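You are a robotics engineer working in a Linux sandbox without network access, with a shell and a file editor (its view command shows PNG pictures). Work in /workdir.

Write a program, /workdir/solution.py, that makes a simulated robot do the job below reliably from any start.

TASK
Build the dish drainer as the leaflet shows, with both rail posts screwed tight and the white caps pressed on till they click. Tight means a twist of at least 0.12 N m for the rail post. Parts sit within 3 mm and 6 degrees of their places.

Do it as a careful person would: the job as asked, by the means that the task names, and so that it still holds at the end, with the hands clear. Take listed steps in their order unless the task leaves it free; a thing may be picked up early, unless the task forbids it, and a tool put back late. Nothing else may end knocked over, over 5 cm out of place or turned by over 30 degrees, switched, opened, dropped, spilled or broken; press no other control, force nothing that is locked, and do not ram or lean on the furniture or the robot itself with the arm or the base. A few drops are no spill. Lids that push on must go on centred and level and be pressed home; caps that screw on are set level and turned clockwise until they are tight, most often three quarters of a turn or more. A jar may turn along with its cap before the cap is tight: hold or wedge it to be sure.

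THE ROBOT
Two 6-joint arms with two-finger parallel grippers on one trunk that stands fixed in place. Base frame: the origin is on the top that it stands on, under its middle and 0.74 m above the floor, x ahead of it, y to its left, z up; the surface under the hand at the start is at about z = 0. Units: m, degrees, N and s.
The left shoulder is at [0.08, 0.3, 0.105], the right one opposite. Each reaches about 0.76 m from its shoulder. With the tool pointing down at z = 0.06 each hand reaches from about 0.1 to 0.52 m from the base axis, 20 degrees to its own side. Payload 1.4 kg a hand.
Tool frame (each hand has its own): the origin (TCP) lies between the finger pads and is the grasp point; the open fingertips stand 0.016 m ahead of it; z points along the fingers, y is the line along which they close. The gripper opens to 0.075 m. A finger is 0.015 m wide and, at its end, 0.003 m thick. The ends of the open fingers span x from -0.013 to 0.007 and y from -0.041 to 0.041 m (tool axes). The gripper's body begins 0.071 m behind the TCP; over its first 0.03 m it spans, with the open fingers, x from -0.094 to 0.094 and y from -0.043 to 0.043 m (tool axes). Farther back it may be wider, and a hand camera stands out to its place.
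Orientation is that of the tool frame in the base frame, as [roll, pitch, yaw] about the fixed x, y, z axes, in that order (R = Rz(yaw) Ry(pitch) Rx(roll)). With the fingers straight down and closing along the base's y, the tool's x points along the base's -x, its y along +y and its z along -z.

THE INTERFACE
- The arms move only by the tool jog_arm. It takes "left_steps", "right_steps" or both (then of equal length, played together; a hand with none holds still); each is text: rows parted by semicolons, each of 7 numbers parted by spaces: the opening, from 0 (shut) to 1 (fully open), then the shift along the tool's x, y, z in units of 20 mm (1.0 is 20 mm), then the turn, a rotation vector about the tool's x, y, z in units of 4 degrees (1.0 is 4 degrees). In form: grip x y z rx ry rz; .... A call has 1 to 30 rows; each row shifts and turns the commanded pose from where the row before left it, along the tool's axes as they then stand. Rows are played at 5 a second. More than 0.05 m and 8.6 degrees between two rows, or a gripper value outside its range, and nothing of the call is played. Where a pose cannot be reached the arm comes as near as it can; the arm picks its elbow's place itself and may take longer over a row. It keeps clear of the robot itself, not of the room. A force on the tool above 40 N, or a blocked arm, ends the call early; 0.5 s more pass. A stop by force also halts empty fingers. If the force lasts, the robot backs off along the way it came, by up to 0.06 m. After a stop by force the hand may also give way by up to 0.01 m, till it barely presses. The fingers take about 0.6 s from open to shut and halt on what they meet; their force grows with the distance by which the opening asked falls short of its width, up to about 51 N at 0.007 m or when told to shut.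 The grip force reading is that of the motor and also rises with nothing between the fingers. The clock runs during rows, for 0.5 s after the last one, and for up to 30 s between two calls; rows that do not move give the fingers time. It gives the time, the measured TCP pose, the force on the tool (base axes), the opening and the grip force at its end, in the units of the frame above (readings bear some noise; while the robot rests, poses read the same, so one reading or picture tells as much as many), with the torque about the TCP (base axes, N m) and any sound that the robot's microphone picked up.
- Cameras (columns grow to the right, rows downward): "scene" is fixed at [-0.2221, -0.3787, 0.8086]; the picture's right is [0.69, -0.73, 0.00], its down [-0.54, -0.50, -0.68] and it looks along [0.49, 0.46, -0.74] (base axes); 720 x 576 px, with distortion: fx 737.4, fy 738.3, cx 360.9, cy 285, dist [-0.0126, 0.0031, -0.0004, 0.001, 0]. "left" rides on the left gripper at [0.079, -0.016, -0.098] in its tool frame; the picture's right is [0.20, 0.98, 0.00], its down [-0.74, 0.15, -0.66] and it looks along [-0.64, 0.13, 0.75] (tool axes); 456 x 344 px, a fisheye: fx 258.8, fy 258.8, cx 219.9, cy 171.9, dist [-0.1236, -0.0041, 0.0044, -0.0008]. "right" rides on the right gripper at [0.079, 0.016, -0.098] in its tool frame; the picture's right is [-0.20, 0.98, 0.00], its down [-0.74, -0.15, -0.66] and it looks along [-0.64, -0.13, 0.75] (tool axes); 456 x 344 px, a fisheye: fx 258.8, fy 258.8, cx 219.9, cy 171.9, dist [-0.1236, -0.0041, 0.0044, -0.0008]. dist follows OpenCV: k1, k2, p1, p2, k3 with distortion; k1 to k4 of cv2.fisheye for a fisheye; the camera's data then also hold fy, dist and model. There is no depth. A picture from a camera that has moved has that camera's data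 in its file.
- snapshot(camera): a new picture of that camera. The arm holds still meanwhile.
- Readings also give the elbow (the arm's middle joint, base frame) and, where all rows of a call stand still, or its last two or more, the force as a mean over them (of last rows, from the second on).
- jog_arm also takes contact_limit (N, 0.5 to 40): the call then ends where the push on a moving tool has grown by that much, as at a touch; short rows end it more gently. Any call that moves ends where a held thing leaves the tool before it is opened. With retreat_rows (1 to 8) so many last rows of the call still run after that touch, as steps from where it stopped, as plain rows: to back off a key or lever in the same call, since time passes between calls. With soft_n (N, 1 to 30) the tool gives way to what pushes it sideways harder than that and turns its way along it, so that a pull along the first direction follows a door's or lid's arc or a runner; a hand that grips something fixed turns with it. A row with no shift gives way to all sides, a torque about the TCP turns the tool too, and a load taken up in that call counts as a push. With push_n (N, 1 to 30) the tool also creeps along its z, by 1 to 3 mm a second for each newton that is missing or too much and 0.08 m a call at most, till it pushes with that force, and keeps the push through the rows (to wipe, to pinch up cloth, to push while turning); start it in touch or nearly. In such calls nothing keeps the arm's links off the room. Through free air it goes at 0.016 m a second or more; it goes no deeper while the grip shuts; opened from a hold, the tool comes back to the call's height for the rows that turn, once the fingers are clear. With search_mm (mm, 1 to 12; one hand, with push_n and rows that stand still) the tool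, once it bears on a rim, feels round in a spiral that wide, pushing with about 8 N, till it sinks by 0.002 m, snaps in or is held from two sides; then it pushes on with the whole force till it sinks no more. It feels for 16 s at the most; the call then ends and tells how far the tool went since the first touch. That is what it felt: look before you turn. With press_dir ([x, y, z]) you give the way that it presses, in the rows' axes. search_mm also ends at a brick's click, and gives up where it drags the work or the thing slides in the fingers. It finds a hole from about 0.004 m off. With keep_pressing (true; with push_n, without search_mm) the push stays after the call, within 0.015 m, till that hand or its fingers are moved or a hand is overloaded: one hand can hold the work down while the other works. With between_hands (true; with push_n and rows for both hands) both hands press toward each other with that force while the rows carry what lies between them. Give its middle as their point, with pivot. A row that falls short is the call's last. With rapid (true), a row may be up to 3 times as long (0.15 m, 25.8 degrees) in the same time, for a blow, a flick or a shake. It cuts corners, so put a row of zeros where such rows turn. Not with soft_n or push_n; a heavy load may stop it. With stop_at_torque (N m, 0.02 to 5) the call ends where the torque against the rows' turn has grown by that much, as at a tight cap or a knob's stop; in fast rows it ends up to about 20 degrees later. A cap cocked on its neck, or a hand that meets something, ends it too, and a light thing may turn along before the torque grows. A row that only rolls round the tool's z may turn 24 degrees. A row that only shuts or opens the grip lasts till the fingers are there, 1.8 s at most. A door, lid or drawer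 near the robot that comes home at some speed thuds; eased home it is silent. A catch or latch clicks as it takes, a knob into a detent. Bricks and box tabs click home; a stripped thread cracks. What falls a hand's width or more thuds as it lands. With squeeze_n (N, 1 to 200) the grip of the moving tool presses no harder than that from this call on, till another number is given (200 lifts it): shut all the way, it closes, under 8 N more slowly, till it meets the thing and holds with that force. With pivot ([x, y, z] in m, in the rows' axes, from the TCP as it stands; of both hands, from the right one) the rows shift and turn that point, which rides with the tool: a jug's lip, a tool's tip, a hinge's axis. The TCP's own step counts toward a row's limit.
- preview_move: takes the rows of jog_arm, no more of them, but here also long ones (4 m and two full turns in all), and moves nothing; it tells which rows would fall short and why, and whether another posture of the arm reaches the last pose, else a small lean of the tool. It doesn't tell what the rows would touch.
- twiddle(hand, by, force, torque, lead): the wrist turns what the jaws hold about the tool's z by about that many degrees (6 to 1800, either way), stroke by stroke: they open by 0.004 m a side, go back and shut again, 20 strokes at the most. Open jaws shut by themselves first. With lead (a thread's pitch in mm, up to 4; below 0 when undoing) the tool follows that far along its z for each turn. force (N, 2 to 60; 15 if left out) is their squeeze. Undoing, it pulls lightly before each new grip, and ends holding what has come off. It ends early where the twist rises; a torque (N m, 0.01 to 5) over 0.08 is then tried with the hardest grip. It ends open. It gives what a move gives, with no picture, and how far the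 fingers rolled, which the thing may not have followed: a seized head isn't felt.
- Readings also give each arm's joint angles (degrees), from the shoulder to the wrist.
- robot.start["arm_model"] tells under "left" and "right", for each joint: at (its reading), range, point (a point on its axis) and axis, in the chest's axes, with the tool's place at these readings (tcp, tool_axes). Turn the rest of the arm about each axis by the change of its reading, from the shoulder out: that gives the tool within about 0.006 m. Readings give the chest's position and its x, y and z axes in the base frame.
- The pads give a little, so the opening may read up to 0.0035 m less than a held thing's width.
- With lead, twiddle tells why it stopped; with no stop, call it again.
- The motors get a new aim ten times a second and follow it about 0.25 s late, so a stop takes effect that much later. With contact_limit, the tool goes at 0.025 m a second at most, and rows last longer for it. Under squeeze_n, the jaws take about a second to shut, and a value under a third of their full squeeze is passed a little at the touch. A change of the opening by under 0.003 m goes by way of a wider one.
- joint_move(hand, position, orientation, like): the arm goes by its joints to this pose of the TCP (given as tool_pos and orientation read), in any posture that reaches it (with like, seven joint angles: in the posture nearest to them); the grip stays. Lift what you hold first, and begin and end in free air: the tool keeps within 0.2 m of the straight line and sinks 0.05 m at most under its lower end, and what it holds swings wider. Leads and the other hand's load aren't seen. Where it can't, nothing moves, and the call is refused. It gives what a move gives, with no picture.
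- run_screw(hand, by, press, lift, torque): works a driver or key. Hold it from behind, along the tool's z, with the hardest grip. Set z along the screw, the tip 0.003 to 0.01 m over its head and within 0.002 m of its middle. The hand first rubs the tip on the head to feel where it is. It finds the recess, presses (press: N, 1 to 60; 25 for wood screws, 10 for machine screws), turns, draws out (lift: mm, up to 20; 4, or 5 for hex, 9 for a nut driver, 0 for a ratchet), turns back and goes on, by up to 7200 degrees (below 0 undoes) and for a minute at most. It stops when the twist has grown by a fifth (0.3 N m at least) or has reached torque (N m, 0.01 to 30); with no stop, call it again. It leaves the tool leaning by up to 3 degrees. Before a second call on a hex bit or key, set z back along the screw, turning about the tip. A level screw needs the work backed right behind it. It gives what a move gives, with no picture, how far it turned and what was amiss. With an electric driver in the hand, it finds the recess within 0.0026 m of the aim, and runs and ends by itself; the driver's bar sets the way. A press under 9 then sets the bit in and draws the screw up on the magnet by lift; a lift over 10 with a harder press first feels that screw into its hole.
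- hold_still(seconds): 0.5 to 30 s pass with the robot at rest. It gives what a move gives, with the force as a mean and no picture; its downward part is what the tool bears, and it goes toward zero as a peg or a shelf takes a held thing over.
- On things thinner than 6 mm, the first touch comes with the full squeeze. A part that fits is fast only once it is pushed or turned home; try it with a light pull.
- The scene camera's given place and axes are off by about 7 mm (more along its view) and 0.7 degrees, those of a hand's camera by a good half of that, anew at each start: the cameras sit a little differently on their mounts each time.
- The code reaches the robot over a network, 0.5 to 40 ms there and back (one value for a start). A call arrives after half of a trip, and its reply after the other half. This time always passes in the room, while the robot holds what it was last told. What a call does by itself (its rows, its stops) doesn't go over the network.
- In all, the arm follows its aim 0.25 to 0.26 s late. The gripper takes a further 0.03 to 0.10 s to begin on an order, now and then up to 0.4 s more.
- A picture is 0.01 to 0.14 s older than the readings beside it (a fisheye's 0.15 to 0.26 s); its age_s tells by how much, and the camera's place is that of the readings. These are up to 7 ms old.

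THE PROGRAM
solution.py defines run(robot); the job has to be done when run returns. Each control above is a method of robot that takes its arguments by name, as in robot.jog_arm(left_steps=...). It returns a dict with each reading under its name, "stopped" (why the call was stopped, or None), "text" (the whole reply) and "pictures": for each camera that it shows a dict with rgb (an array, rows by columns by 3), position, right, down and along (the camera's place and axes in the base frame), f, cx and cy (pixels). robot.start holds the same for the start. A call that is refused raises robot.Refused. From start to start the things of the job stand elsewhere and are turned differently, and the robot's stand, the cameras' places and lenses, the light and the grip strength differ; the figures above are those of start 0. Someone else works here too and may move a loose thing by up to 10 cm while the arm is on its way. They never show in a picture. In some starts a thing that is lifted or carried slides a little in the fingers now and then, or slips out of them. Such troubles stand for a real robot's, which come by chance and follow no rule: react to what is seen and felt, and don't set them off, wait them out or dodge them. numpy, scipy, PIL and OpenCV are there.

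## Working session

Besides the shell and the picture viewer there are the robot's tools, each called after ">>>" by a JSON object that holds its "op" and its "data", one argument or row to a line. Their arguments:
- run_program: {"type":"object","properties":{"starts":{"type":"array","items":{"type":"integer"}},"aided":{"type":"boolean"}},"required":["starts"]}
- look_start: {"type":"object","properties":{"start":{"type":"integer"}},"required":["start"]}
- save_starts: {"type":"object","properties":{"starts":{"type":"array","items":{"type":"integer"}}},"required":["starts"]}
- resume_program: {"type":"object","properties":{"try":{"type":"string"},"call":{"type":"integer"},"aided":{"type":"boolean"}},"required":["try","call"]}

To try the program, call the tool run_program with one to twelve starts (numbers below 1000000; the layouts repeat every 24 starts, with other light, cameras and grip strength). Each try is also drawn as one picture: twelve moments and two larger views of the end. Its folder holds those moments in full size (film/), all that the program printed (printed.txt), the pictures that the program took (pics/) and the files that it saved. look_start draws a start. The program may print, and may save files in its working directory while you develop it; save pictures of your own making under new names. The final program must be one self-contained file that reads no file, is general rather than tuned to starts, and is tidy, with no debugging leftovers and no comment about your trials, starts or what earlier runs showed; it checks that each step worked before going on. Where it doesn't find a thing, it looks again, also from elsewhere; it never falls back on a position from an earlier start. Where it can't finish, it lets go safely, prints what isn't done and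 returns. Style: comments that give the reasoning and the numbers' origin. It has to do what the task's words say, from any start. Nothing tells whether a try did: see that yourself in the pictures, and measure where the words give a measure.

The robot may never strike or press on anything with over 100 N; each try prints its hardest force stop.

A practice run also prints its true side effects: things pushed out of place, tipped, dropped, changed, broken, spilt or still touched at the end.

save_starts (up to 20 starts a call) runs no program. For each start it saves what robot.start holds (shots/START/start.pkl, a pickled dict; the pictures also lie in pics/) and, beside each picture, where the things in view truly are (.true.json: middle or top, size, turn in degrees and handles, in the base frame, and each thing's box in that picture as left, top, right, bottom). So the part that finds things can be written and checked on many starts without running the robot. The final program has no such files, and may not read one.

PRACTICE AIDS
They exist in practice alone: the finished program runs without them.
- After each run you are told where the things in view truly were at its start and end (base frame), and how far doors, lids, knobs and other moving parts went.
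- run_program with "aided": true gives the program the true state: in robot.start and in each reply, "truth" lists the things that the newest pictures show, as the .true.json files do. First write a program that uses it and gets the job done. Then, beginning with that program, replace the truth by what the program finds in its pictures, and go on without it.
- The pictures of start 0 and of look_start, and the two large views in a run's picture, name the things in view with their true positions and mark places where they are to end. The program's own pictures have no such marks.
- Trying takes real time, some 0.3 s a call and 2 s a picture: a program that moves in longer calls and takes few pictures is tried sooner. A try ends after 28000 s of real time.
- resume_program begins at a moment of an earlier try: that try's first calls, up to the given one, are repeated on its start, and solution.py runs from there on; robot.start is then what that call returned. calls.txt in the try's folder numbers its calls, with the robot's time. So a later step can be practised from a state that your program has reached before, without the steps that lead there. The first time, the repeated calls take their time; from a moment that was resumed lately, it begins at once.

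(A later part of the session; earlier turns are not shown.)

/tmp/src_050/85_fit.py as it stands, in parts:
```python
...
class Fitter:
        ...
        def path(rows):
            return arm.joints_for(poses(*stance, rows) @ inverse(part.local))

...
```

View /workdir/v/m.png

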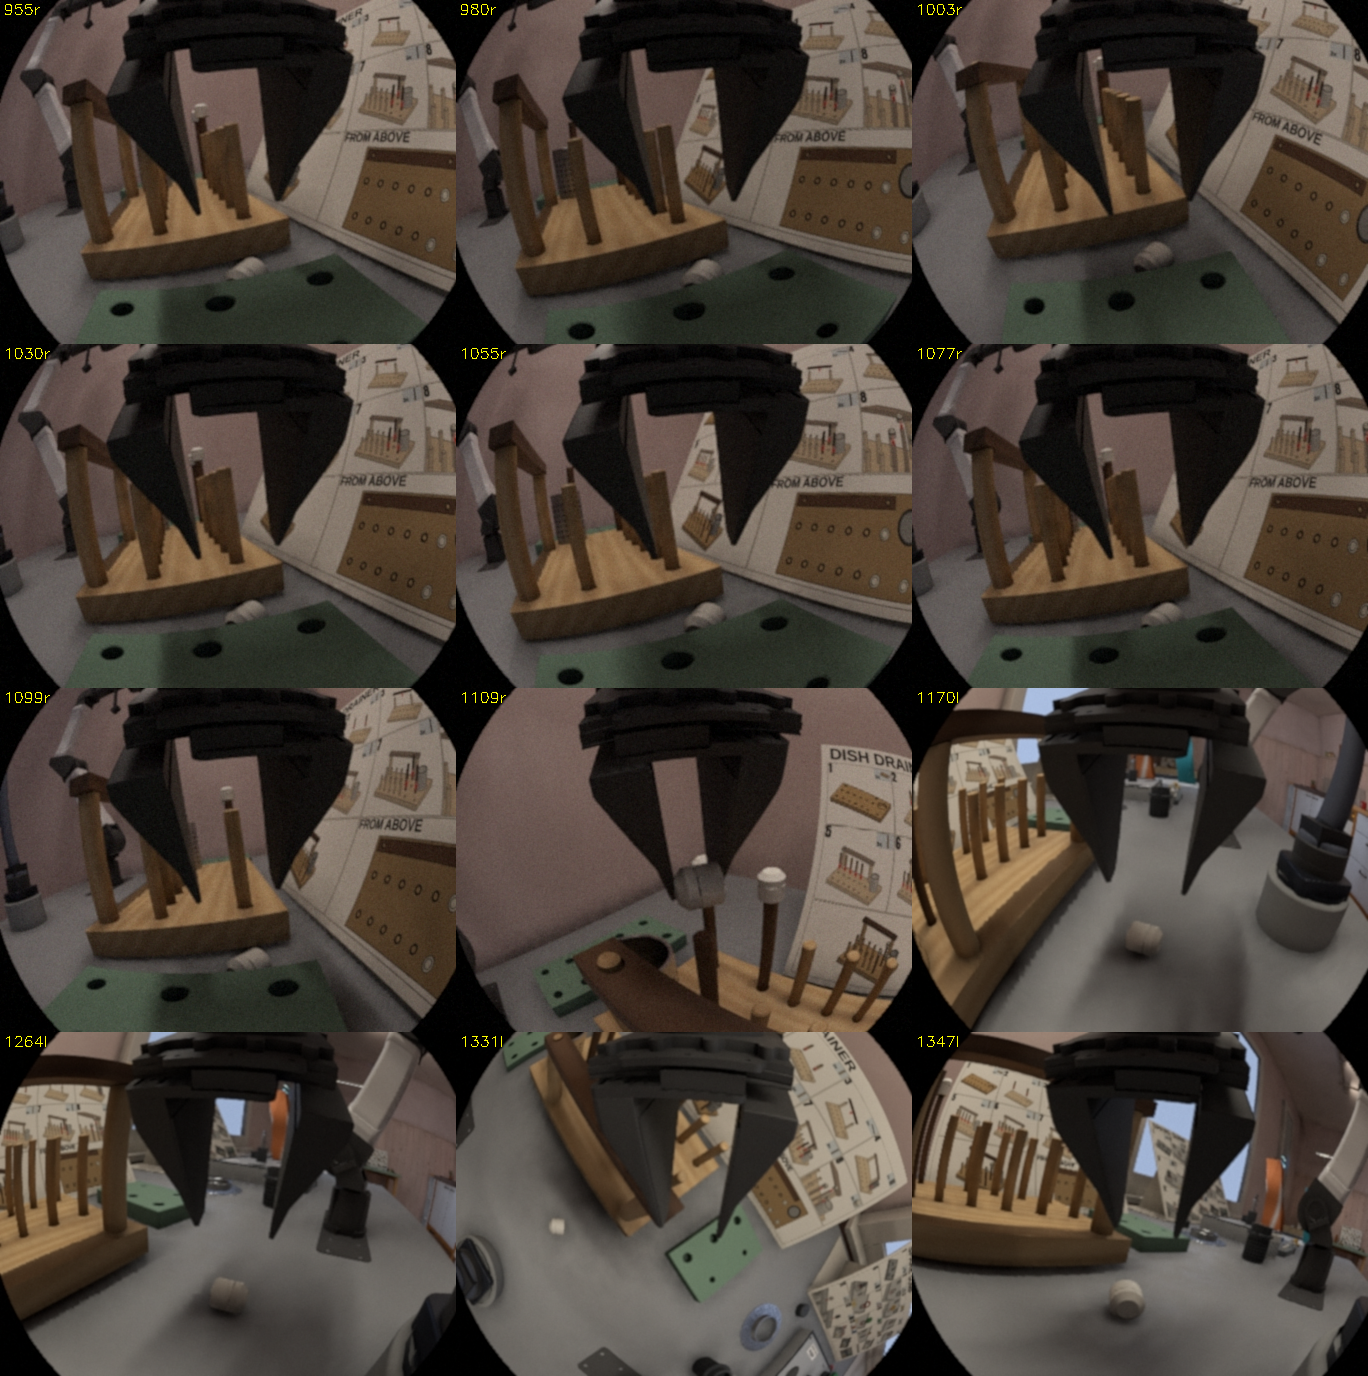

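```bash
cd /workdir; grep -n "def cap_posture" -A42 src/70_find.py; cat dev/d2.py; sed -n 330,400p src/85_fit.py; grep -n "^CAP\|^CUP" -A3 src/50_parts.py
```

```text
166:    def cap_posture(self, ground, views):
167-        """How a cap lies on this spot, by its shading: it is the brighter the more it faces up, and its mouth is dark."""
168-        upright, side, overturned = CAP.rests()
169-        places = pose(ground) @ np.r_[[upright, overturned], spin(2, np.arange(0, 360, 10) * DEG) @ side]
170-        body, total = Solid(0, 19, 21), np.zeros(len(places))
171-        for view in views:
172-            if self.in_sight(view, ground + circle(8 * MM, 4, 15 * MM)).all():
173-                scale, pixel = view.focal[0] / norm(ground - view.eye), view.project(ground + CAP.middle)
174-                near, wide = [pixel + scale * MM * grid(*[np.arange(-n, n + 1)] * 2).reshape(2 * n + 1, -1, 2) for n in (16, 22)]
175-                seen = sample(self.shades(view)[2], wide)
176-                for k, T in enumerate(places):
177-                    eye, rays = apply(inverse(T), view.eye), view.rays(near) @ T[:3, :3]
178-                    depth = body.entry(eye, rays, 0)
179-                    hit = eye + np.minimum(depth, 1)[..., None] * rays
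180-                    radius = norm(hit[..., :2])
181-                    up = np.where(radius > 10.4 * MM, hit[..., :2] @ T[2, :2] / radius, np.sign(hit[..., 2] - MM) * T[2, 2])
182-                    shade = np.where((radius < 6.5 * MM) & (hit[..., 2] < MM), -0.4, up) * np.isfinite(depth)
183-                    total[k] += scale * cv2.matchTemplate(seen, shade.astype(np.float32), cv2.TM_CCOEFF_NORMED).max()
184-        trace('  posture', np.r_[total[:2], total[2:].max(), total[2 + (total[2:].argmax() + 18) % 36]] / (total.max() + 1e-9))
185-        # Of the many ways to lie, one always comes within a hundredth or two of an upright cap's looks.
186-        return places[0 if total[0] >= 0.98 * total.max() else total.argmax()]
187-
188-    def top_view(self, images, z):
189-        """A map of the work area at height z, as the mean of an image for each view."""
190-        xs, ys = [np.arange(low, high, 4 * CELL) + 1.5 * CELL for low, high in WORK_AREA]
191-        points, total, weights = grid(xs, ys, [z]), 0, 0.05
192-
193-        def fine(values):
194-            return cv2.resize(values.reshape(len(xs), len(ys), -1).astype(np.float32), None, fx=4, fy=4)
195-
196-        for view, image in images.items():
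197-            rays, pixels = points - view.eye, view.project(points)
198-            weight = np.clip(0.25 ** 2 * -rays[:, 2] / norm(rays) ** 3, 0, 1) * view.shows(pixels)
199-            weight[weight > 0] *= self.in_sight(view, points[weight > 0], swell=4 * MM)
200-            values = cv2.remap(image, fine(pixels), None, cv2.INTER_LINEAR)
201-            total, weights = total + fine(weight) * np.nan_to_num(values), weights + fine(weight) * np.isfinite(values)
202-        return total / weights
203-
204-    def guesses(self, kind, rest, images, count, background=0.0):
205-        """The likeliest poses of a thing that rests so: its cross-section is slid and turned over the top view."""
206-        middle, standing = apply(rest, kind.middle)[2], kind.round and abs(rest[2, 2]) > 0.9
207-        picture = self.top_view(images, middle + (0.97 * kind.half[2] if standing else 0.5 * kind.half[1] * kind.round))
208-        picture, cells = picture * (1 - background), int(norm(kind.half) / CELL) + 5


# drop and recover: short job, with parts let go in mid-carry
_jog, _approach = Arm.jog, Fitter.approach
def jog(arm, rows, **o):
    if G.get('drop') and arm.held:
        if len(rows) > G['drop']:
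            k = G.pop('drop'); wide = '%.3f ' % min((arm.held.kind.width + .012) / .075, 1)
            _jog(arm, rows[:k] + [wide + r.split(' ', 1)[1] for r in rows[k:k + 2]] + [wide + '0 0 0 0 0 0'] * 2 + ['0 0 0 0 0 0 0'] * 4)
            trace('DROPPED', arm.held.kind.name, arm.held.middle * 1000)
            arm.aim, arm.strain = arm.q.copy(), np.zeros(6); arm.anchor(); raise Setback('dropped')
        G['drop'] = max(G['drop'] - len(rows), 2)
    _jog(arm, rows, **o)
def approach(s, arm, site, way):
    if arm.held.kind in G['todo']: G['todo'].remove(arm.held.kind); G['drop'] = int(G['rng'].integers(9, 18))
    try: return _approach(s, arm, site, way)
    finally: G.pop('drop', None)
Arm.jog, Fitter.approach = jog, approach
def main(robot):
    job = G['j'] = Job(robot); job.persist(job.survey.first_look); G['rng'] = np.random.default_rng(int(abs(job.survey.base.pose[1, 3]) * 1e5))
    goals, G['todo'] = sites(job.survey.base), []
    for count in (0, 1, 2, 3, 4, 14, 17):
        goal = goals[count]; job.goals = [goal]; G['todo'] = [goal.kind] * bool(count); checkpoint(job)
        if count in (2, 17): job.persist(job.survey.review)
        if not job.persist(job.advance, goal):
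            trace('GAVE UP', goal.kind.name); job.persist(job.withdraw)
            if count in (1, 14): break
    job.persist(job.withdraw); trace('END missing', max(a.reply['clock'] for a in job.world.arms))
TRIES = 10
            arm.grip(0.0, squeeze_n=SCREW_SQUEEZE)
            if not arm.grips(POST):
                self.survey.doubted.append(post)
                raise Setback("the post is not between the fingers")
            arm.move(path[1:], forces=-(2.0 if count else 5.0) * EZ, point=inverse(stroke[0])[:3, 3])
            tight = tight + 1 if arm.twist > friction + TIGHT else 0
            trace('  turned', arm.twist, friction, arm.force, (arm.pose - post.pose @ stroke[-1])[:3, 3] * 1000, arm.reply.get('heard'))
            arm.grip(opening)
            arm.move(path[-2::-1], still=1)
            # The way back, with open jaws, shows the wrist's own friction.
            friction = (friction + max(-arm.twist, 0.06)) / 2
        raise Setback("the post does not get tight")

    def height(self, part, views):
        """How far the worst point of a part on the base is above its place; not a number if the pictures do not show it."""
        frame = pose(part.pose[:3, 3], np.c_[EZ, EX, EY])
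        spread = np.array([6 * MM, 0.3 * MM, 0.3 * MM, 0.3 * DEG, DEG, DEG])
        place, support = self.eyes.fit(part, views, (7 * MM, 0.1 * MM), spread, True, frame, 6 * MM)
        trace('  seated', support, (place - part.pose)[:3, 3] * 1000, place[:2, 2] / DEG)
        return (apply(place, part.kind.skin()) - part.skin)[:, 2].max() if support > 0.55 else np.nan

    def confirm(self, arm, part):
        """Checks that a part sits in its place: a cap by its click, the others by two pictures, or by more."""
        if part.kind is CAP:
            if not self.clicked():
                raise Setback("the cap has not clicked")
            return
        views = [self.eyes.look(arm)]
        self.world.rise(arm)
        for look in (lambda: [self.eyes.look(arm)], lambda: self.eyes.tour(part.skin[::5], 3)):
            views += look()
            self.survey.sight(part.parent, views[-3:])
            height = self.height(part, views)
            # A height that stays when the part has been pressed again is the pictures' error.
            if -2 * SEATED < height < min(SEATED + MM * self.survey.vouched.count(part), 2 * SEATED):
                return
        part.put(shift(z=np.nan_to_num(height)) @ part.pose, part.parent)
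        self.survey.doubted.append(part)
        raise Setback(f"the {part.kind.name} is not seen to sit in its place")
117:CUP = Kind("cutlery cup", "steel", Solid(0, 100, 56), ring=(100, 25.5), weight=0.9)
118-PLATE_PEG = Kind("plate peg", "wood", Solid(0, 95, 12))
119-GLASS_PEG = Kind("glass peg", "dark wood", Solid(0, 135, 12))
120:CAP = Kind("cap", "white", Solid(0, 18, 21), Solid(21.5, 22, 12.5), ring=(17, 10.5))
121-RODS = POST, PLATE_PEG, GLASS_PEG
122-LONG_HOLDER = Kind("holder of the plate pegs", "green", Solid(0, 22, 220, 89))
123-SHORT_HOLDER = Kind("holder of the posts", "green", Solid(0, 22, 140, 89))
```

```bash
cd /workdir && python3 - <<'E'
import glob,os,cv2,numpy as np
ims=[]
for s in [1012,1013,1014,1015,1016,1017,1018,1019,1020,1022,1023]:
    fs=sorted(glob.glob(f'runs/050_start{s}/pics/*.png'),key=lambda f:int(os.path.basename(f).split('_')[0]))
    im=cv2.imread(fs[-1])[::-1,::-1].copy();im=np.clip(im*1.25,0,255).astype(np.uint8);cv2.putText(im,str(s),(3,14),0,.5,(0,255,255),1);ims.append(im)
ims.append(ims[0]*0)
cv2.imwrite('v/e.png',np.vstack([np.hstack(ims[i:i+3]) for i in range(0,12,3)]))
ims=[]
for s in [1012,1013,1014,1015,1016,1017,1018,1019,1020,1022,1023]:
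    f=sorted(glob.glob(f'runs/050_start{s}/film/*.png'))[-1]
    im=cv2.imread(f);im=cv2.resize(im,(480,384));cv2.putText(im,str(s),(3,14),0,.5,(0,255,255),1);ims.append(im)
ims.append(ims[0]*0)
cv2.imwrite('v/e2.png',np.vstack([np.hstack(ims[i:i+3]) for i in range(0,12,3)]))
E
```

```text
(no output)
```

View /workdir/v/e.png

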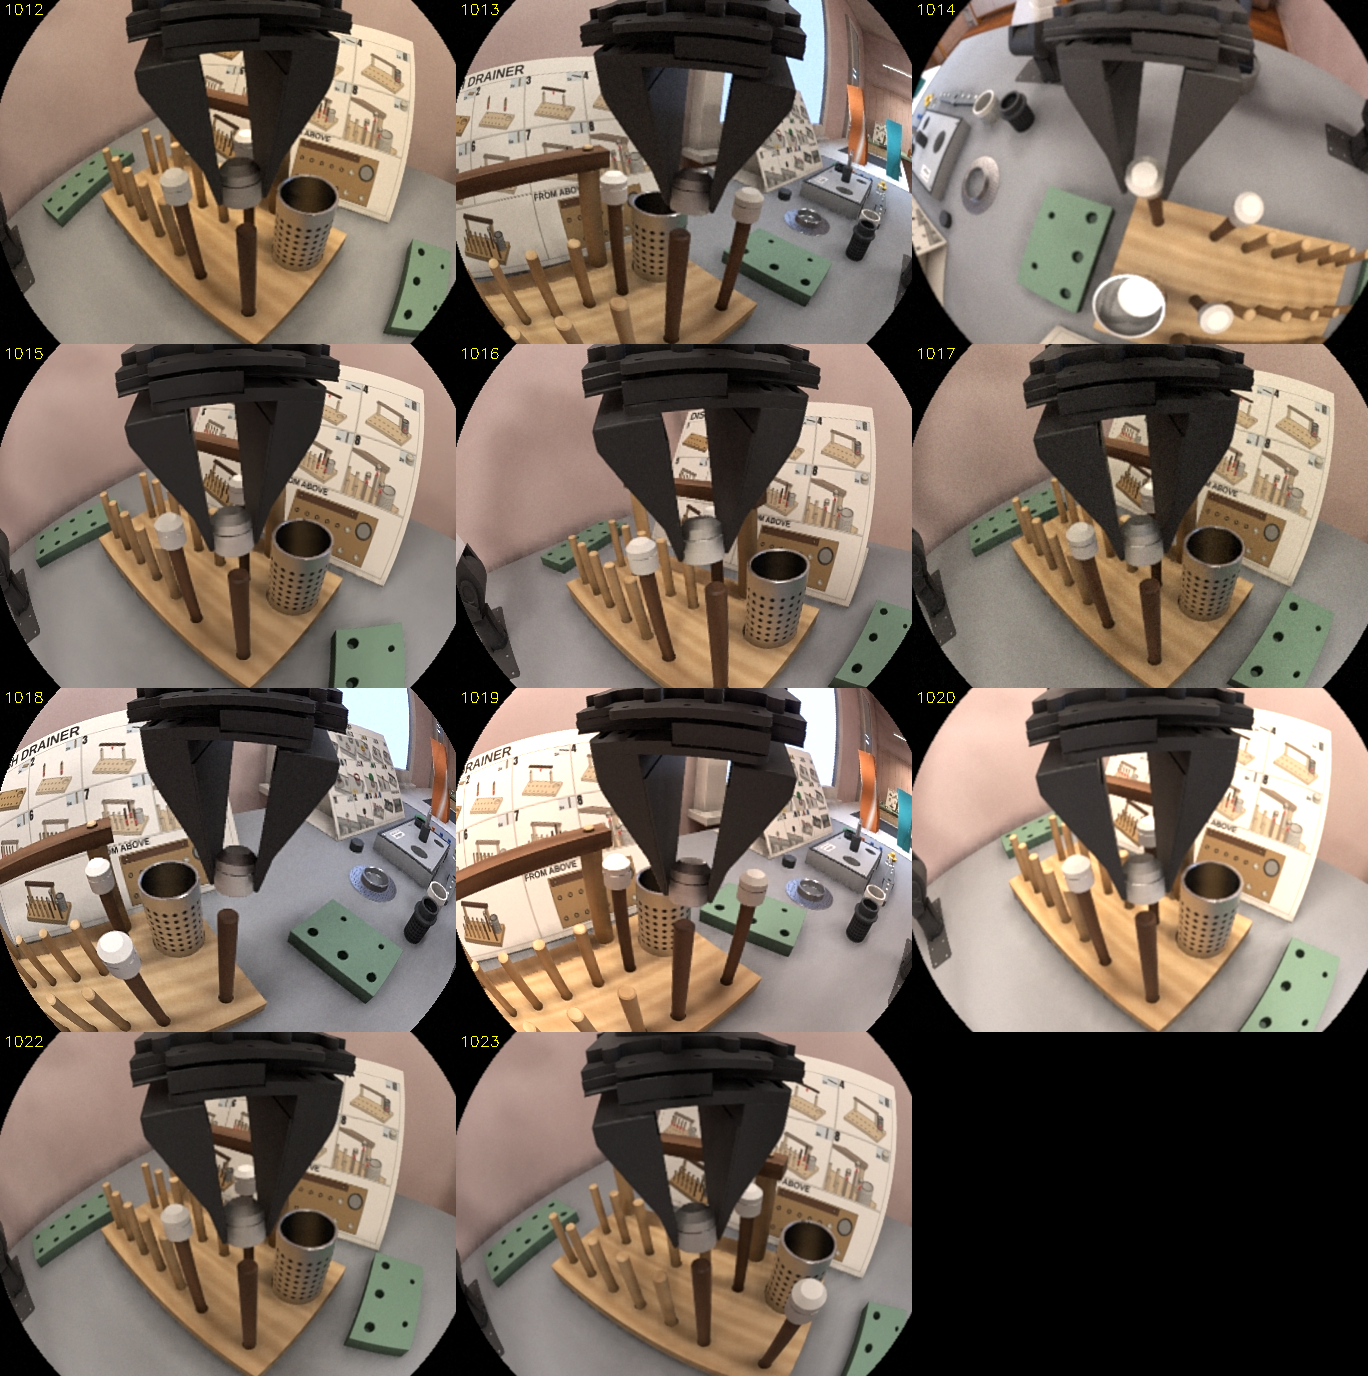

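View /workdir/v/e2.png

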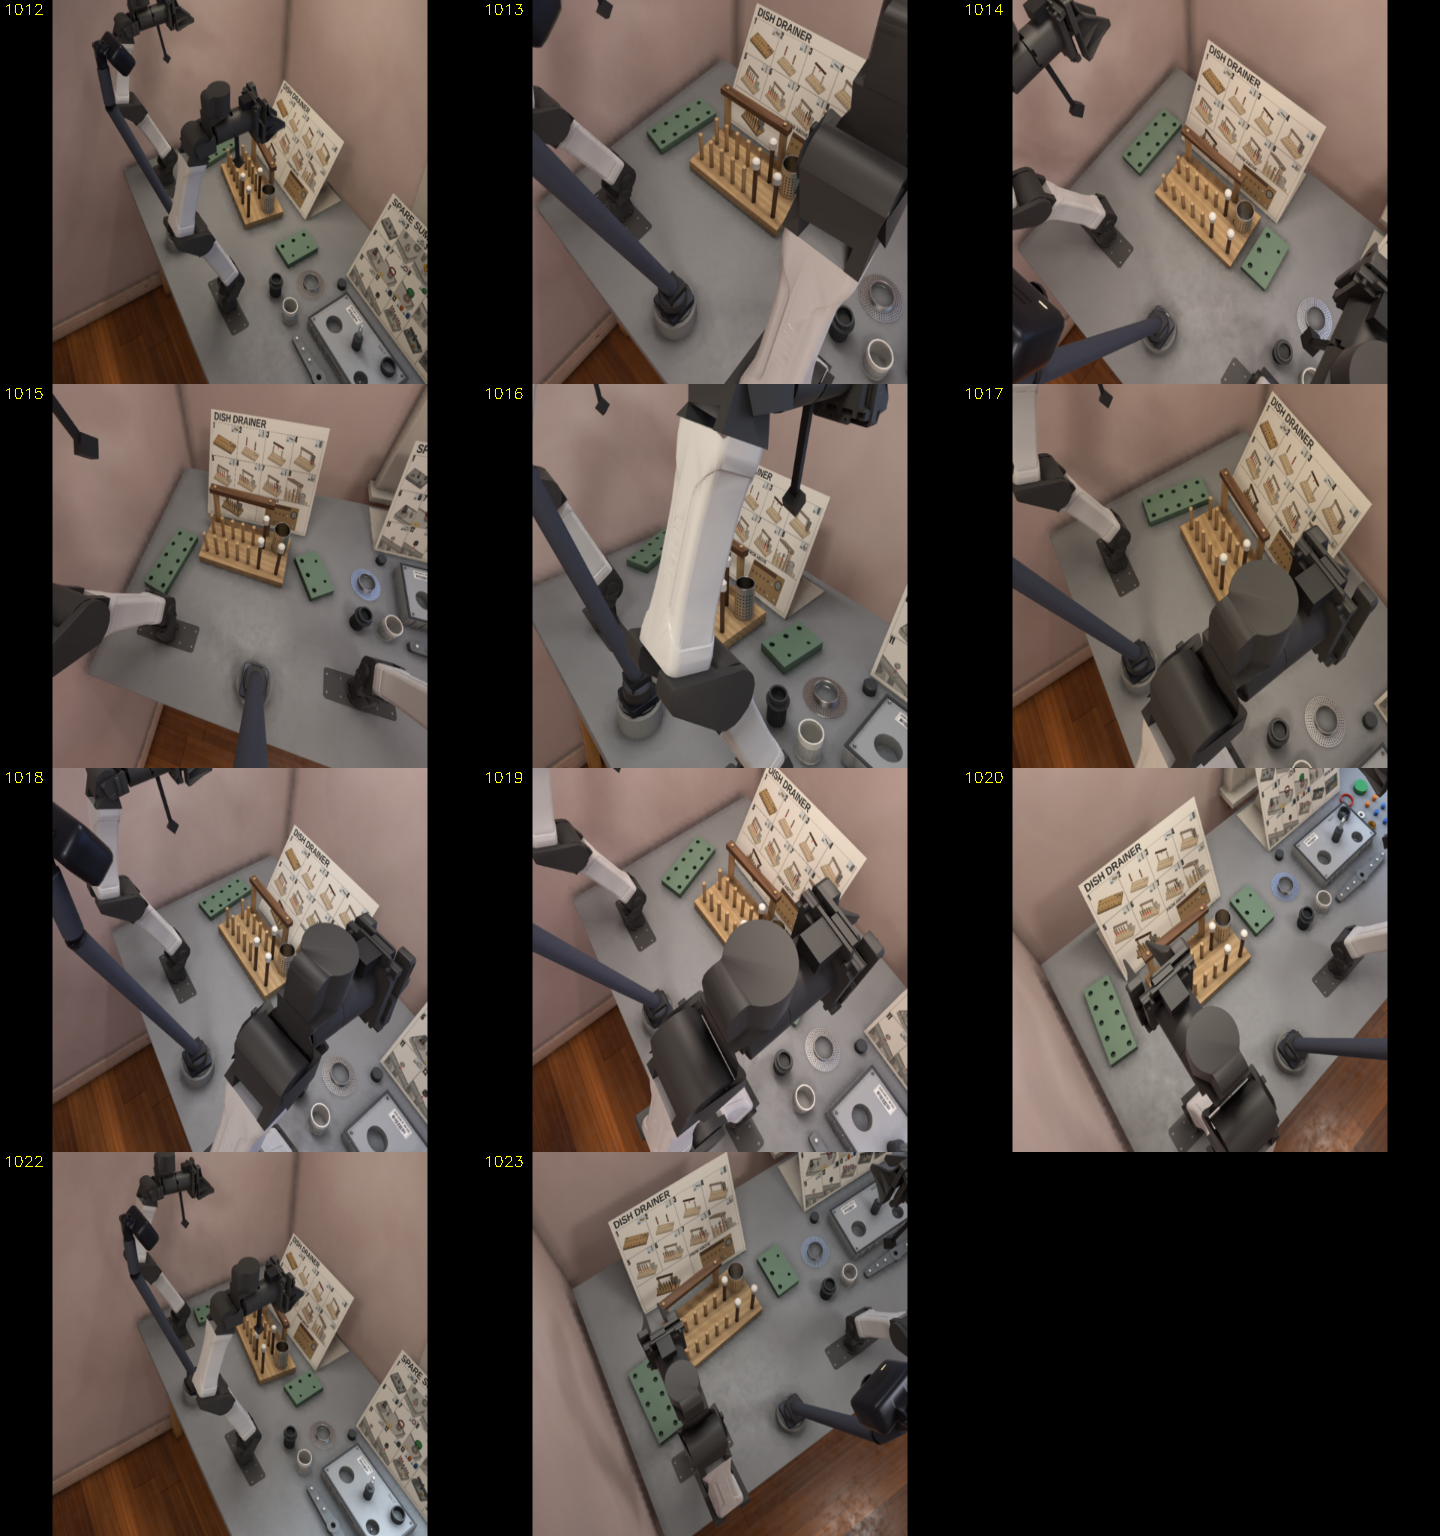

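```bash
cd /workdir && cat src/80_plan.py; cat dev/off.py | head -60; cat dev/logwrap.py | head -70
```

```text
# ---------------------------------------------------------------- choosing grasps

PAD = np.array([-1, 0, 8]) * MM                                 # the middle of the pads' ends, in tool axes
FINGERTIPS = np.array([(7, 0, 16), (-5, 0, 16), (-56, 0, -43)]) * MM
PLAY = 19 * MM          # how much wider than a part the jaws open; the cup leaves no more
NARROW_PLAY = 10 * MM   # the same where there is no room for that
HOVER = 14 * MM         # how high the fingers, or a part's lower end, wait while the camera looks
# Where a part may be gripped (x and z in mm).
GRIPS = {POST: [(0, z) for z in (97, 82, 67, 52)], CUP: [(0, z) for z in (86, 74, 50, 26)],
         PLATE_PEG: [(0, z) for z in (80, 66, 52)], GLASS_PEG: [(0, z) for z in (119, 102, 85, 68)],
         RAIL: [(x, 10) for x in range(-100, 101, 25)], CAP: [(x, 10) for x in (0, -4.5, 4.5)]}
# The lean with which a part is offered to its hole, and the axis of that lean.
LEANS = {POST: (1, 12 * DEG), PLATE_PEG: (1, 12 * DEG), GLASS_PEG: (1, 12 * DEG), CAP: (1, 12 * DEG),
         CUP: (1, 6 * DEG), RAIL: (0, 10 * DEG)}
STROKE_STEP = 7.5 * DEG
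OPEN_SPOT = np.array([0.16, 0.03])      # between the robot and the base, where both hands have room
SHOVE_OPENING = 8 * MM
GOOD, RELAY_COST = 5.0, 1.0     # a cost that needs no bettering, and the cost of setting a part down on the way
CRAMPED = 11.0                  # the cost of a pick that has no millimetre to spare


def grasps(kind):
    """Tool poses in the part's frame, and their costs.

    A hand that points down presses best. The pads let a part turn at about 0.25 N m, so a short lever is safest.
    A cap is gripped off its middle, near the pads' edges, only where there is no room otherwise.
    """
    pitches = np.arange(-134, 140, 8) if kind in (CUP, CAP) else np.arange(-86, 95, 8)
    rank, pitch = grid(np.arange(len(GRIPS[kind])), pitches * DEG).T
    x, z = np.array(GRIPS[kind])[rank.astype(int)].T * MM
    lever = np.abs(x) * (25 if kind is CAP else 1) + z - z.min()
    return tool_pose(np.stack([x, 0 * x, z], -1), 0, pitch) @ pose(-PAD), 25 * lever + 2 * (pitch - 15 * DEG) ** 2


def twins(part, place):
    """All the poses that are as good as this one for a part."""
    turns = spin(2, np.arange(0, 360, 12 if part.kind.round else 180) * DEG)
    if not part.sense and place[2, 2] < 0.8:
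        turns = np.r_[turns, part.kind.end_over_end @ turns]
    return place @ turns


def clear_above(part, tools):
    """How far these tool poses have to rise for the fingers to hover over a part, and not to put a low one in the shade."""
    return max(part.skin[:, 2].max() + HOVER, 55 * MM * (part.kind is CAP)) - apply(tools, FINGERTIPS)[..., 2].min(-1)


def leaning(kind, share):
    """A lean about the middle of the part's lower end."""
    axis, angle = LEANS[kind]
    return shift(z=kind.low) @ spin(axis, share * angle) @ shift(z=-kind.low)


def drag_of(kind, leant):
    """The level direction in which a leaning part is dragged: toward its lean, or against it if it has the hole."""
    return unit(leant[..., :3, 2] * [1, 1, 0]) * (-1 if kind in (CAP, RAIL) else 1)


# One pick and place: the part's pose to grasp it by, the tool's pose in that frame, the jaws' opening, the pick's cost.
Carry = namedtuple("Carry", "part arm place hold opening cost site")


class Planner:
    """Finds an arm and a grasp that suit both where a part is and where it goes."""

    def __init__(self, world):
        # What has failed in the present step: stances, and holes in which a part was to be left for a while.
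        self.world, self.shunned, self.barred = world, [], []

    def shun(self, arm, q):
        """Makes a stance that has failed, and those like it, dearer."""
        self.shunned.append((arm, q))

    def strain(self, arm, tools, opening, ignore=(), margin=MM):
        """A cost for each tool pose that grows as room and joint travel run out; infinite where they have."""
        q = arm.joints_for(tools)
        # A nearly straight elbow needs many degrees for each further millimetre of reach.
        room = np.minimum(arm.room(q), 0.4 * (q[:, 2] - arm.limits[2, 0] - 8 * DEG))
        cost = np.full(len(tools), np.inf)
        able = room > 2.5 * DEG
        if able.any():
            gaps = self.world.gaps(arm, q[able], opening, ignore)
            gaps[:, :-2 * len(FINGER_BALLS)] -= 6 * MM     # only the fingers' place is known to a millimetre or two
            least = gaps.min(1)
            cost[able] = (np.where(least > margin, 10 * np.exp(-least / (3 * MM)), np.inf) + 0.03 * np.exp(-gaps / 0.01).sum(1)
                          + 4 * np.exp(-room[able] / (4 * DEG)) + 0.8 * q[able, 4] ** 2 + 0.1 * q[able, 5] ** 2)
            failures = sum(np.exp(-(sweep(q[able], bad) / 0.04) ** 2) for who, bad in self.shunned if who is arm)
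            cost[able] = cost[able] * (1 + failures / 2) + 2 * failures
        return cost

    def worst(self, cost, arm, tools, *terms):
        """Each cost raised to the strain of a further tool pose; those that are out of the question are skipped."""
        cost, live = cost.copy(), np.isfinite(cost)
        if live.any():
            cost[live] = np.maximum(cost[live], self.strain(arm, tools[live], *terms))
        return cost

    def stances(self, arm, part, site, holds, play=PLAY):
        """For each grasp the best way to take the part (site is the part) or to set it down at a site.

        Gives the costs, the part's poses, and the sides (1 or -1) toward which it has room to lean.
        """
        kind, places = part.kind, twins(part, site.pose)
        # In a tight spot the hand may come at a slant; the jaws then roll a low part square to themselves.
        margin, slant = (-BRUSH, 0.55) if play < PLAY else (MM, 0.2)
        if play < PLAY and kind in (RAIL, CAP):
            rolls = pose(kind.middle) @ spin(0, np.array([0, -16, 16]) * DEG) @ pose(-kind.middle)
            places = (places[:, None] @ rolls).reshape(-1, 4, 4)
        hold, turn = grid(np.arange(len(holds)), np.arange(len(places))).T
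        tools, width = places[turn] @ holds[hold], kind.width
        low = np.maximum(site.skin[:, 2].min() + 8 * MM - apply(tools, FINGERTIPS)[..., 2].min(1), 0)
        cost = np.where((np.abs(tools[:, 2, 1]) < slant) & (tools[:, 2, 2] < 0) & (low < 16 * MM)
                        & (arm.room(arm.solve(tools)) > -5 * DEG), 0, np.inf)
        ignore, side = [] if site is part else [part], np.ones(len(tools))

        def strain(poses, opening, ignore):
            return self.worst(cost, arm, poses, opening, ignore, margin)

        top = clear_above(site, tools)
        for rise in (top, low, (low + top) / 2):
            cost = strain(shift(z=rise) @ tools, width + play, ignore)
        cost = strain(shift(z=low) @ tools, width, [part])
        if site is not part and site.final and kind is POST:
            cost = strain(shift(z=5 * MM) @ places[turn] @ spin(2, -FIRST_TURN) @ holds[hold], width + play, ignore)
        if site is not part and site.depth:
            others, both = [t for t in self.world.around(arm, ignore) if t.kind is not BASE and t is not site.parent], []
            for way in (1, -1):
                leant = shift(z=site.depth + HOVER / 2) @ places @ leaning(kind, way)
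                free = self.world.distances(apply(leant, kind.skin()), others, FAR).min(1) > 3 * MM
                # A part follows the soft wrist well when it is drawn toward it, and badly when it is pushed ahead of it.
                wrist = unit((leant[turn] @ holds[hold] @ inverse(arm.reach) - leant[turn])[:, :3, 3])
                pushed = 5 * np.maximum(-(wrist * drag_of(kind, leant[turn])).sum(1), 0)
                both.append(np.where(free[turn], strain(leant[turn] @ holds[hold], width, ignore) + pushed, np.inf))
            cost, side = np.min(both, 0), 1 - 2 * np.argmin(both, 0)
        # The camera should see the part from just above the place, and its lower end when it is in the hand.
        spot = apply(site.pose, kind.middle)
        rays = (shift(z=top) @ tools @ arm.mount)[:, :3, 3] - spot
        cost = cost + 1.5 * (self.world.depths(spot, unit(rays), self.world.around(arm, [part]), 4 * MM) < norm(rays))
        cost = cost + 15 * tools[:, 2, 1] ** 2
        if site is not part and site.depth:
            ends = unit(apply(inverse(holds @ arm.mount), kind.low * EZ))
            cost = cost + 4 * ramp(np.arccos(ends[hold, 2]), 28 * DEG, 40 * DEG)
            # The aim for a push swings the camera back by up to 4 cm, which the robot refuses near the arm's column.
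            camera = (tools @ arm.mount)[:, :3, 3] - arm.foot
            cost = cost + 6 * ramp(norm(camera[:, :2]), 0.16, 0.125) * (camera[:, 2] < 0.18)
        best = cost.reshape(len(holds), -1).argmin(1) + np.arange(len(holds)) * len(places)
        return cost[best], places[turn[best]], side[best]

    def swing(self, post):
        """The arm and the tool poses, in the post's frame, of the longest clockwise stroke that has room."""
        holds, best = grasps(POST)[0], (0, None, None)
        holds = holds[:len(holds) // len(GRIPS[POST])]
        turns = spin(2, -np.arange(0, 2 * np.pi, STROKE_STEP))
        for arm in self.world.arms:
            for hold in holds:
                tools = post.pose @ turns @ hold
                strain = np.max([self.strain(arm, shift(z=rise) @ tools, POST.width + PLAY, [post])
                                 for rise in (0, clear_above(post, tools))], 0)
                for first in np.flatnonzero(strain < 4):
                    stroke = np.roll(np.arange(len(turns)), -first)[:25]
                    stroke = stroke[np.cumprod(strain[stroke] < 4) > 0]
                    # The more the hand points down, the more it turns by its wrist alone, and the less it shoves.
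                    worth = len(stroke) * (1 - 0.5 * abs(hold[0, 2])) - strain[stroke].mean()
                    if worth > best[0] and len(stroke) > 4:
                        best = worth, arm, turns[stroke] @ hold
        if not best[1]:
            raise Setback("there is no room to turn the post")
        return best[1:]

    def relays(self, part):
        """Places where a part can be left to be taken anew: free holes that it stands in, or free spots of the table."""
        world, kind = self.world, part.kind
        places = [Site(kind, base.pose @ pose(HOLES[k]), base, -POST.low)
                  for base in world.of(BASE) for k in (*FRONT_ROW, *BACK_ROW) if kind is POST]
        places.sort(key=lambda site: norm(site.middle[:2]))
        places += [site for holder in world.of(*SLOTS) for site in sites(holder) if site.kind is kind and part.sense >= 0]
        # Spots that both hands reach come first.
        spots = np.concatenate([world.random.uniform([0.12, right, -np.pi], [far, left, np.pi], (300, 3))
                                for far, right, left in ((0.32, -0.22, 0.28), (0.45, -0.34, 0.34))])
        # A cup or a cap that has fallen over is righted by quarter turns, and may first have to be laid another way round.
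        rests = [rest for rest in kind.rests() if -0.5 < rest[2, 2] - part.pose[2, 2] < 1.5 or kind in RODS]
        places += [Site(kind, flat_pose(*spot) @ rests[k % len(rests)]) for k, spot in enumerate(spots)]

        def free(site):
            others = [thing for thing in world.things if thing not in (part, world.table, site.parent)]
            return (world.distances(site.skin, others, FAR).min() > 15 * MM
                    and all(norm(site.middle - other.middle) > 10 * MM for other in (part, *self.barred)))

        return islice(filter(free, places), 60)

    def choose(self, parts, goal):
        """The cheapest carry that brings one of the parts to the goal, or to a place from which it can get there; or None."""
        kind, arms, offers, starts = goal.kind, self.world.arms, [], {}
        holds, liking = grasps(kind)
        held = parts[0].parent in arms
        if held:
            holds, liking = np.r_[[inverse(parts[0].local)], holds], np.r_[0, liking]
        ends = {arm: liking + self.stances(arm, parts[0], goal, holds)[0] for arm in arms}

        def offer(start, site, onward):
            (part, arm, play), (costs, places) = start, starts[start]
            k = (costs + onward).argmin()
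            offers.append(((costs + onward)[k], Carry(part, arm, places[k], holds[k], kind.width + play, costs[k], site)))

        def best():
            return min(offers, key=lambda each: each[0])

        for play, part in product((PLAY, NARROW_PLAY), parts):
            for arm in arms:
                if held:
                    costs, places = np.where((np.arange(len(holds)) == 0) & (arm.held is part), 0, np.inf), [None] * len(holds)
                else:
                    costs, places, _ = self.stances(arm, part, part, holds, play)
                starts[part, arm, play] = costs + 1.5 * (play < PLAY), places
                offer((part, arm, play), goal, ends[arm] if part.sense >= 0 else np.inf)
            if best()[0] < GOOD:
                break
        part = min(starts, key=lambda start: (starts[start][0] + liking).min())[0]
        able = [start for start in starts if start[0] is part and np.isfinite(starts[start][0]).any()]
        if best()[0] > GOOD and able:
            for count, site in enumerate(self.relays(part)):
                there = again = {arm: self.stances(arm, part, site, holds)[0] for arm in arms}
                if part.sense < 0:
                    again = {arm: self.stances(arm, part, site, kind.end_over_end @ holds)[0] for arm in arms}
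                rest = RELAY_COST * (1 if site.depth else 3) + min((again[arm] + ends[arm]).min() for arm in arms)
                for start in able:
                    offer(start, site, (liking if site.depth else np.minimum(liking, 3)) + there[start[1]] + rest)
                if best()[0] < GOOD + RELAY_COST + 0.5 * count:
                    break
        self.cost = best()[0]  # trace
        if np.isinf(best()[0]): trace('no plan', [round(float(s[0].min()), 1) for s in starts.values()], [round(float(e.min()), 1) for e in ends.values()])  # trace
        return best()[1] if np.isfinite(best()[0]) else None

    def shove(self, part):
        """The arm and the tool poses that push a part toward the open with the fingertips, or topple a rail that is on edge."""
        world, skin, others, offers = self.world, part.skin, [t for t in self.world.things if t is not part], []
        on_edge = part.kind is RAIL and abs(part.pose[2, 1]) > 0.7
        room = np.minimum(world.distances(skin, others, FAR), 4 * MM) - 2 * MM
        # The fingers push flat on or with both their edges, since a corner would slip round the part.
        quarter, pitch, slant = grid(range(0, 360, 90), range(-60, 41, 10), range(-50, 51, 10)).T * DEG
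        hands = tool_pose(np.zeros(3), quarter, pitch) @ spin(0, slant) @ pose(-FINGERTIPS[:2].mean(0))
        hands = shift(z=6 * MM * np.abs(hands[:, 2, :2]).sum(1)) @ hands
        spots = (apply(part.pose, RAIL.middle + np.outer([0, -0.05, 0.05, -0.1, 0.1], EX)) + 6 * MM * EZ if on_edge
                 else [part.middle - 0.2 * np.ptp(skin[:, 2]) * EZ])
        for spot, turn, length in product(spots, spin(2, np.arange(0, 360, 12) * DEG), (0.022, 0.05)):
            way = turn[:3, 0]
            ends = np.r_[spot[:2], 0.055] + np.outer([0, length], way)
            free = np.minimum(world.distances(ends, others, 0.055), world.distances(ends, world.cores, 0.1) - GUARD)
            gain, = np.diff(2 * free - norm(ends[:, :2] - OPEN_SPOT))
            swept = world.distances(skin + np.outer([0.3, 0.6, 1], length * way)[:, None], others, FAR)
            if (abs(way @ part.pose[:3, 2]) > 0.95 if on_edge else gain > 0.1 * length) and (swept > room).all():
                behind = (world.distances(spot - np.outer(np.arange(0, 0.14, MM), way), [part], FAR) < 16 * MM).sum() * MM
                starts = pose(spot - behind * way) @ turn @ hands
                paths = np.array([shift(z=share * clear_above(part, starts)) @ starts for share in (1, 0.5, 0)]
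                                 + [pose(share * (length + 8 * MM) * way) @ starts for share in (0.5, 1)])
                for arm in world.arms:
                    cost = np.zeros(len(hands))
                    for stage in (2, 4, 0, 1, 3):
                        cost = self.worst(cost, arm, paths[stage], SHOVE_OPENING, [part] * (stage > 2), 0)
                    offers += [(cost[k] - 80 * gain, arm, paths[:, k]) for k in np.flatnonzero(np.isfinite(cost))]
        cost, arm, path = min(offers, key=lambda offer: offer[0], default=(0, None, None))  # trace
        if arm: trace('shove', part.kind.name, len(offers), arm.side, cost, path[2][:3, 3] * 1000, path[4][:3, 3] * 1000, path[2][2, :3])  # trace
        return min(offers, key=lambda offer: offer[0], default=(0, None, None))[1:]
import glob,json,pickle,sys,os,time
sys.path.insert(0,'/workdir')
for _f in sorted(glob.glob('/workdir/src/*.py')): exec(compile(open(_f).read(),_f,'exec'))
from mont import mont
np.set_printoptions(precision=2,suppress=True,linewidth=200)
STARTS=[i for i in range(24) if i not in(18,21)]
def pic(f):
    d=json.load(open(f[:-4]+'.json'));d['rgb']=cv2.imread(f)[...,::-1].copy();return d
def rundir(run): return glob.glob('/workdir/runs/%03d_*'%run)[0] if isinstance(run,int) else '/workdir/runs/'+run
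def rpic(run,n): return pic(glob.glob(rundir(run)+'/pics/%03d_*.png'%n)[0])
def spic(s,c): return pic(f'/workdir/shots/{s}/pics/000_{c}.png')
def show(v,sets=(),sc=2,box=None,gamma=1,text=None):
    im=(255*(np.clip(v.rgb[...,::-1],0,255)/255)**gamma).astype(np.uint8);o=np.zeros(2)
    if box is not None:
        x0,y0,x1,y1=[int(b) for b in box];im=cv2.copyMakeBorder(im,300,300,300,300,0)[y0+300:y1+300,x0+300:x1+300];o=np.array([x0,y0])
    im=cv2.resize(im,None,fx=sc,fy=sc,interpolation=cv2.INTER_CUBIC)
    for pts,col in zip(sets,[(0,255,0),(0,0,255),(255,255,0),(255,0,255),(0,255,255),(255,0,0)]*9):
        for p in np.reshape(pts,(-1,2)):
            if np.all(np.abs(p)<3000): cv2.circle(im,tuple(int(round(c*16)) for c in((p-o+.5)*sc-.5)),16,col,-1,cv2.LINE_AA,4)
    if getattr(v,"fisheye",True): im=im[::-1,::-1].copy()
    if text: cv2.putText(im,str(text),(3,14),0,0.5,(0,255,255),1)
    return im
exec(open('/workdir/dev/logwrap.py').read())
def Replay(run,upto=10**9): return Logged(None,load_log(rundir(run))[:upto+1])
def v8():
    V=pickle.load(open('/workdir/dev/v8.pkl','rb'));out={}
    for k,vs in V.items():
        for i,d in enumerate(vs):
            P=d['pose'];v=View(dict(rgb=d['rgb'],f=d['f'][0],fy=d['f'][1],cx=d['c'][0],cy=d['c'][1],model='fisheye',dist=d['dist'],right=P[:3,0],down=P[:3,1],along=P[:3,2],position=P[:3,3]));v.open=d['open'];out[k+str(i)]=v
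    return out
def ortho(v,T,u,w,res=0.25,step=10,gamma=0.8):
    """picture of plane T (x right,y up) over ranges u,w in mm"""
    us=np.arange(u[0],u[1],res);ws=np.arange(w[1],w[0],-res)
    P=np.stack(np.broadcast_arrays(us[None],ws[:,None],0.),-1)*MM
    px=v.project(apply(T,P.reshape(-1,3))).reshape(len(ws),len(us),2).astype(np.float32)
    im=cv2.remap(v.rgb,px[...,0],px[...,1],cv2.INTER_CUBIC)[...,::-1];im=(255*(np.clip(im,0,255)/255)**gamma).astype(np.uint8).copy()
    if step:
        for a in range(int(np.ceil(u[0]/step))*step,int(u[1]),step):
            x=int(round((a-u[0])/res))
            if (a//step)%2==0: cv2.putText(im,str(a),(x-8,10),0,0.35,(0,255,255),1)
            for b in range(int(np.ceil(w[0]/step))*step,int(w[1]),step):
                y=int(round((w[1]-b)/res));cv2.circle(im,(x,y),1,(255,255,0),-1)
                if (b//step)%2==0: cv2.putText(im,str(b),(0,y+4),0,0.35,(0,255,255),1)
    return im
def replay_views(run,*files,quiet=True):
    import io,contextlib
    for f in files: exec(compile(open('/workdir/dev/'+f).read(),f,'exec'),globals())
    ALL=[];_l=Arm.look
    def lk(s,*a,**k): v=_l(s,*a,**k);v.call=len(s.robot.log)-1;ALL.append(v);return v
    Arm.look=lk
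    with contextlib.redirect_stdout(io.StringIO() if quiet else sys.stdout):
        try: main(Replay(run))
        except (End,AssertionError): pass
    Arm.look=_l
    return ALL
def side(v,p,u,w,res,step=10):
    d=p-v.eye;az=np.arctan2(d[1],d[0])
    return ortho(v,flat_pose(p[0],p[1],az-np.pi/2,p[2])@spin(0,np.pi/2),u,w,res,step)
def truth(s):
    out={}


import pickle, time, sys, os, glob, json, traceback
np.set_printoptions(precision=2, suppress=True, linewidth=200)
RESUME = None
ROBOT = []
def trace(*a): print('[%d]' % (len(ROBOT[-1].log) - 1) if ROBOT else '', *['%.2f' % x if isinstance(x, (float, np.floating)) else x for x in a])
def load_log(d):
    out = []
    with open(d + '/log.pkl', 'rb') as f:
        try:
            while True: out.append(pickle.load(f))
        except EOFError: pass
    if isinstance(out[0], list):
        out = out[0]; fs = sorted(glob.glob(d + '/pics/*.png'), key=lambda f: int(os.path.basename(f).split('_')[0]))
        def P(f): return dict(json.load(open(f[:-4] + '.json')), rgb=np.fromfile(f, np.uint8))
        out[0][2]['pictures'] = {f.split('_')[-1][:-4]: P(f) for f in fs[:3]}; fs = fs[3:]
        for e in out:
            if e[0] == 'snapshot': e[2]['pictures'] = {e[1]['camera']: P(fs.pop(0))}
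    return out
def pack(r): return dict(r, pictures={k: dict(p, rgb=cv2.imencode('.png', np.asarray(p['rgb'])[..., ::-1])[1]) for k, p in r.get('pictures', {}).items()})
def unpack(r): return dict(r, pictures={k: dict(p, rgb=cv2.imdecode(p['rgb'], 1)[..., ::-1].copy()) for k, p in r.get('pictures', {}).items()})
class End(BaseException): pass
class Logged:
    """Logs calls; first replays `past` (a loaded log)."""
    def __init__(s, robot, past=()):
        ROBOT.append(s); s.r = robot; s.past = past; s.log = []; s.f = open('log.pkl', 'wb') if robot else None
        s.Refused = robot.Refused if robot else type('Refused', (Exception,), {})
        s.start = unpack(past[0][2]) if past else robot.start
        s.add(past[0] if past else ('start', {}, pack(robot.start)))
    def add(s, e):
        s.log.append(e)
        if s.f: pickle.dump(e, s.f); s.f.flush()
    def __getattr__(s, name):
        if name.startswith('__'): raise AttributeError(name)
        def call(**kw):
            if len(s.log) < len(s.past):
                e = s.past[len(s.log)]; assert e[0] == name, (len(s.log), e[0], name); s.add(e)
                if isinstance(e[2], str): raise s.Refused(e[2])
                if len(s.log) == len(s.past): print('--- live from here')
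                return unpack(e[2])
            if not s.r: raise End()
            t = time.time()
            try: r = getattr(s.r, name)(**kw)
            except s.Refused as e:
                s.add((name, kw, str(e))); raise
            s.add((name, kw, dict(pack(r), real=time.time() - t)))
            return r
        return call
def run(robot):
    out = sys.stdout; sys.stderr = sys.stdout = open('out.txt', 'w', buffering=1); t = time.time()
    try: main(Logged(robot, load_log('/workdir/runs/' + RESUME[0])[:RESUME[1] + 1] if RESUME else ()))
    except Exception: traceback.print_exc(limit=-4, file=sys.stdout)
    finally: print('real', round(time.time() - t), 'cpu', round(time.process_time())); sys.stdout.close(); sys.stderr = sys.stdout = out


# ---- checkpoints: state_<call>.pkl
G = {}; FROM = None
def skip(job, goal): return False
def checkpoint(job):
    robot = ROBOT[-1] if ROBOT else None
    if not robot or not robot.r: return
    w, e = job.world, job.eyes; names = {id(v): k for k, v in globals().items() if isinstance(v, Kind)}
    def T(t): return dict(kind=names.get(id(t.kind)) or [s.__dict__ for s in t.kind.solids], parent=w.things.index(t.parent) if t.parent in w.things else None, attrs={k: v for k, v in t.__dict__.items() if k not in ('kind', 'parent')})
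    pickle.dump(dict(arms=[{k: v for k, v in a.__dict__.items() if k not in ('robot', 'held', 'reply')} for a in w.arms], things=[T(t) for t in w.things], unseen=[T(t) for t in w.unseen],
                     cal=(e.calibration.state, e.calibration.doubt), grey=[e.grey[a] for a in w.arms], rng=w.random.bit_generator.state), open('state_%d.pkl' % (len(robot.log) - 1), 'wb'))
def restore(job, run, call):
    d = pickle.load(open('/workdir/runs/%s/state_%d.pkl' % (run, call), 'rb')); w, e = job.world, job.eyes
    def T(t):
        if isinstance(t['kind'], str): kind = globals()[t['kind']]
```

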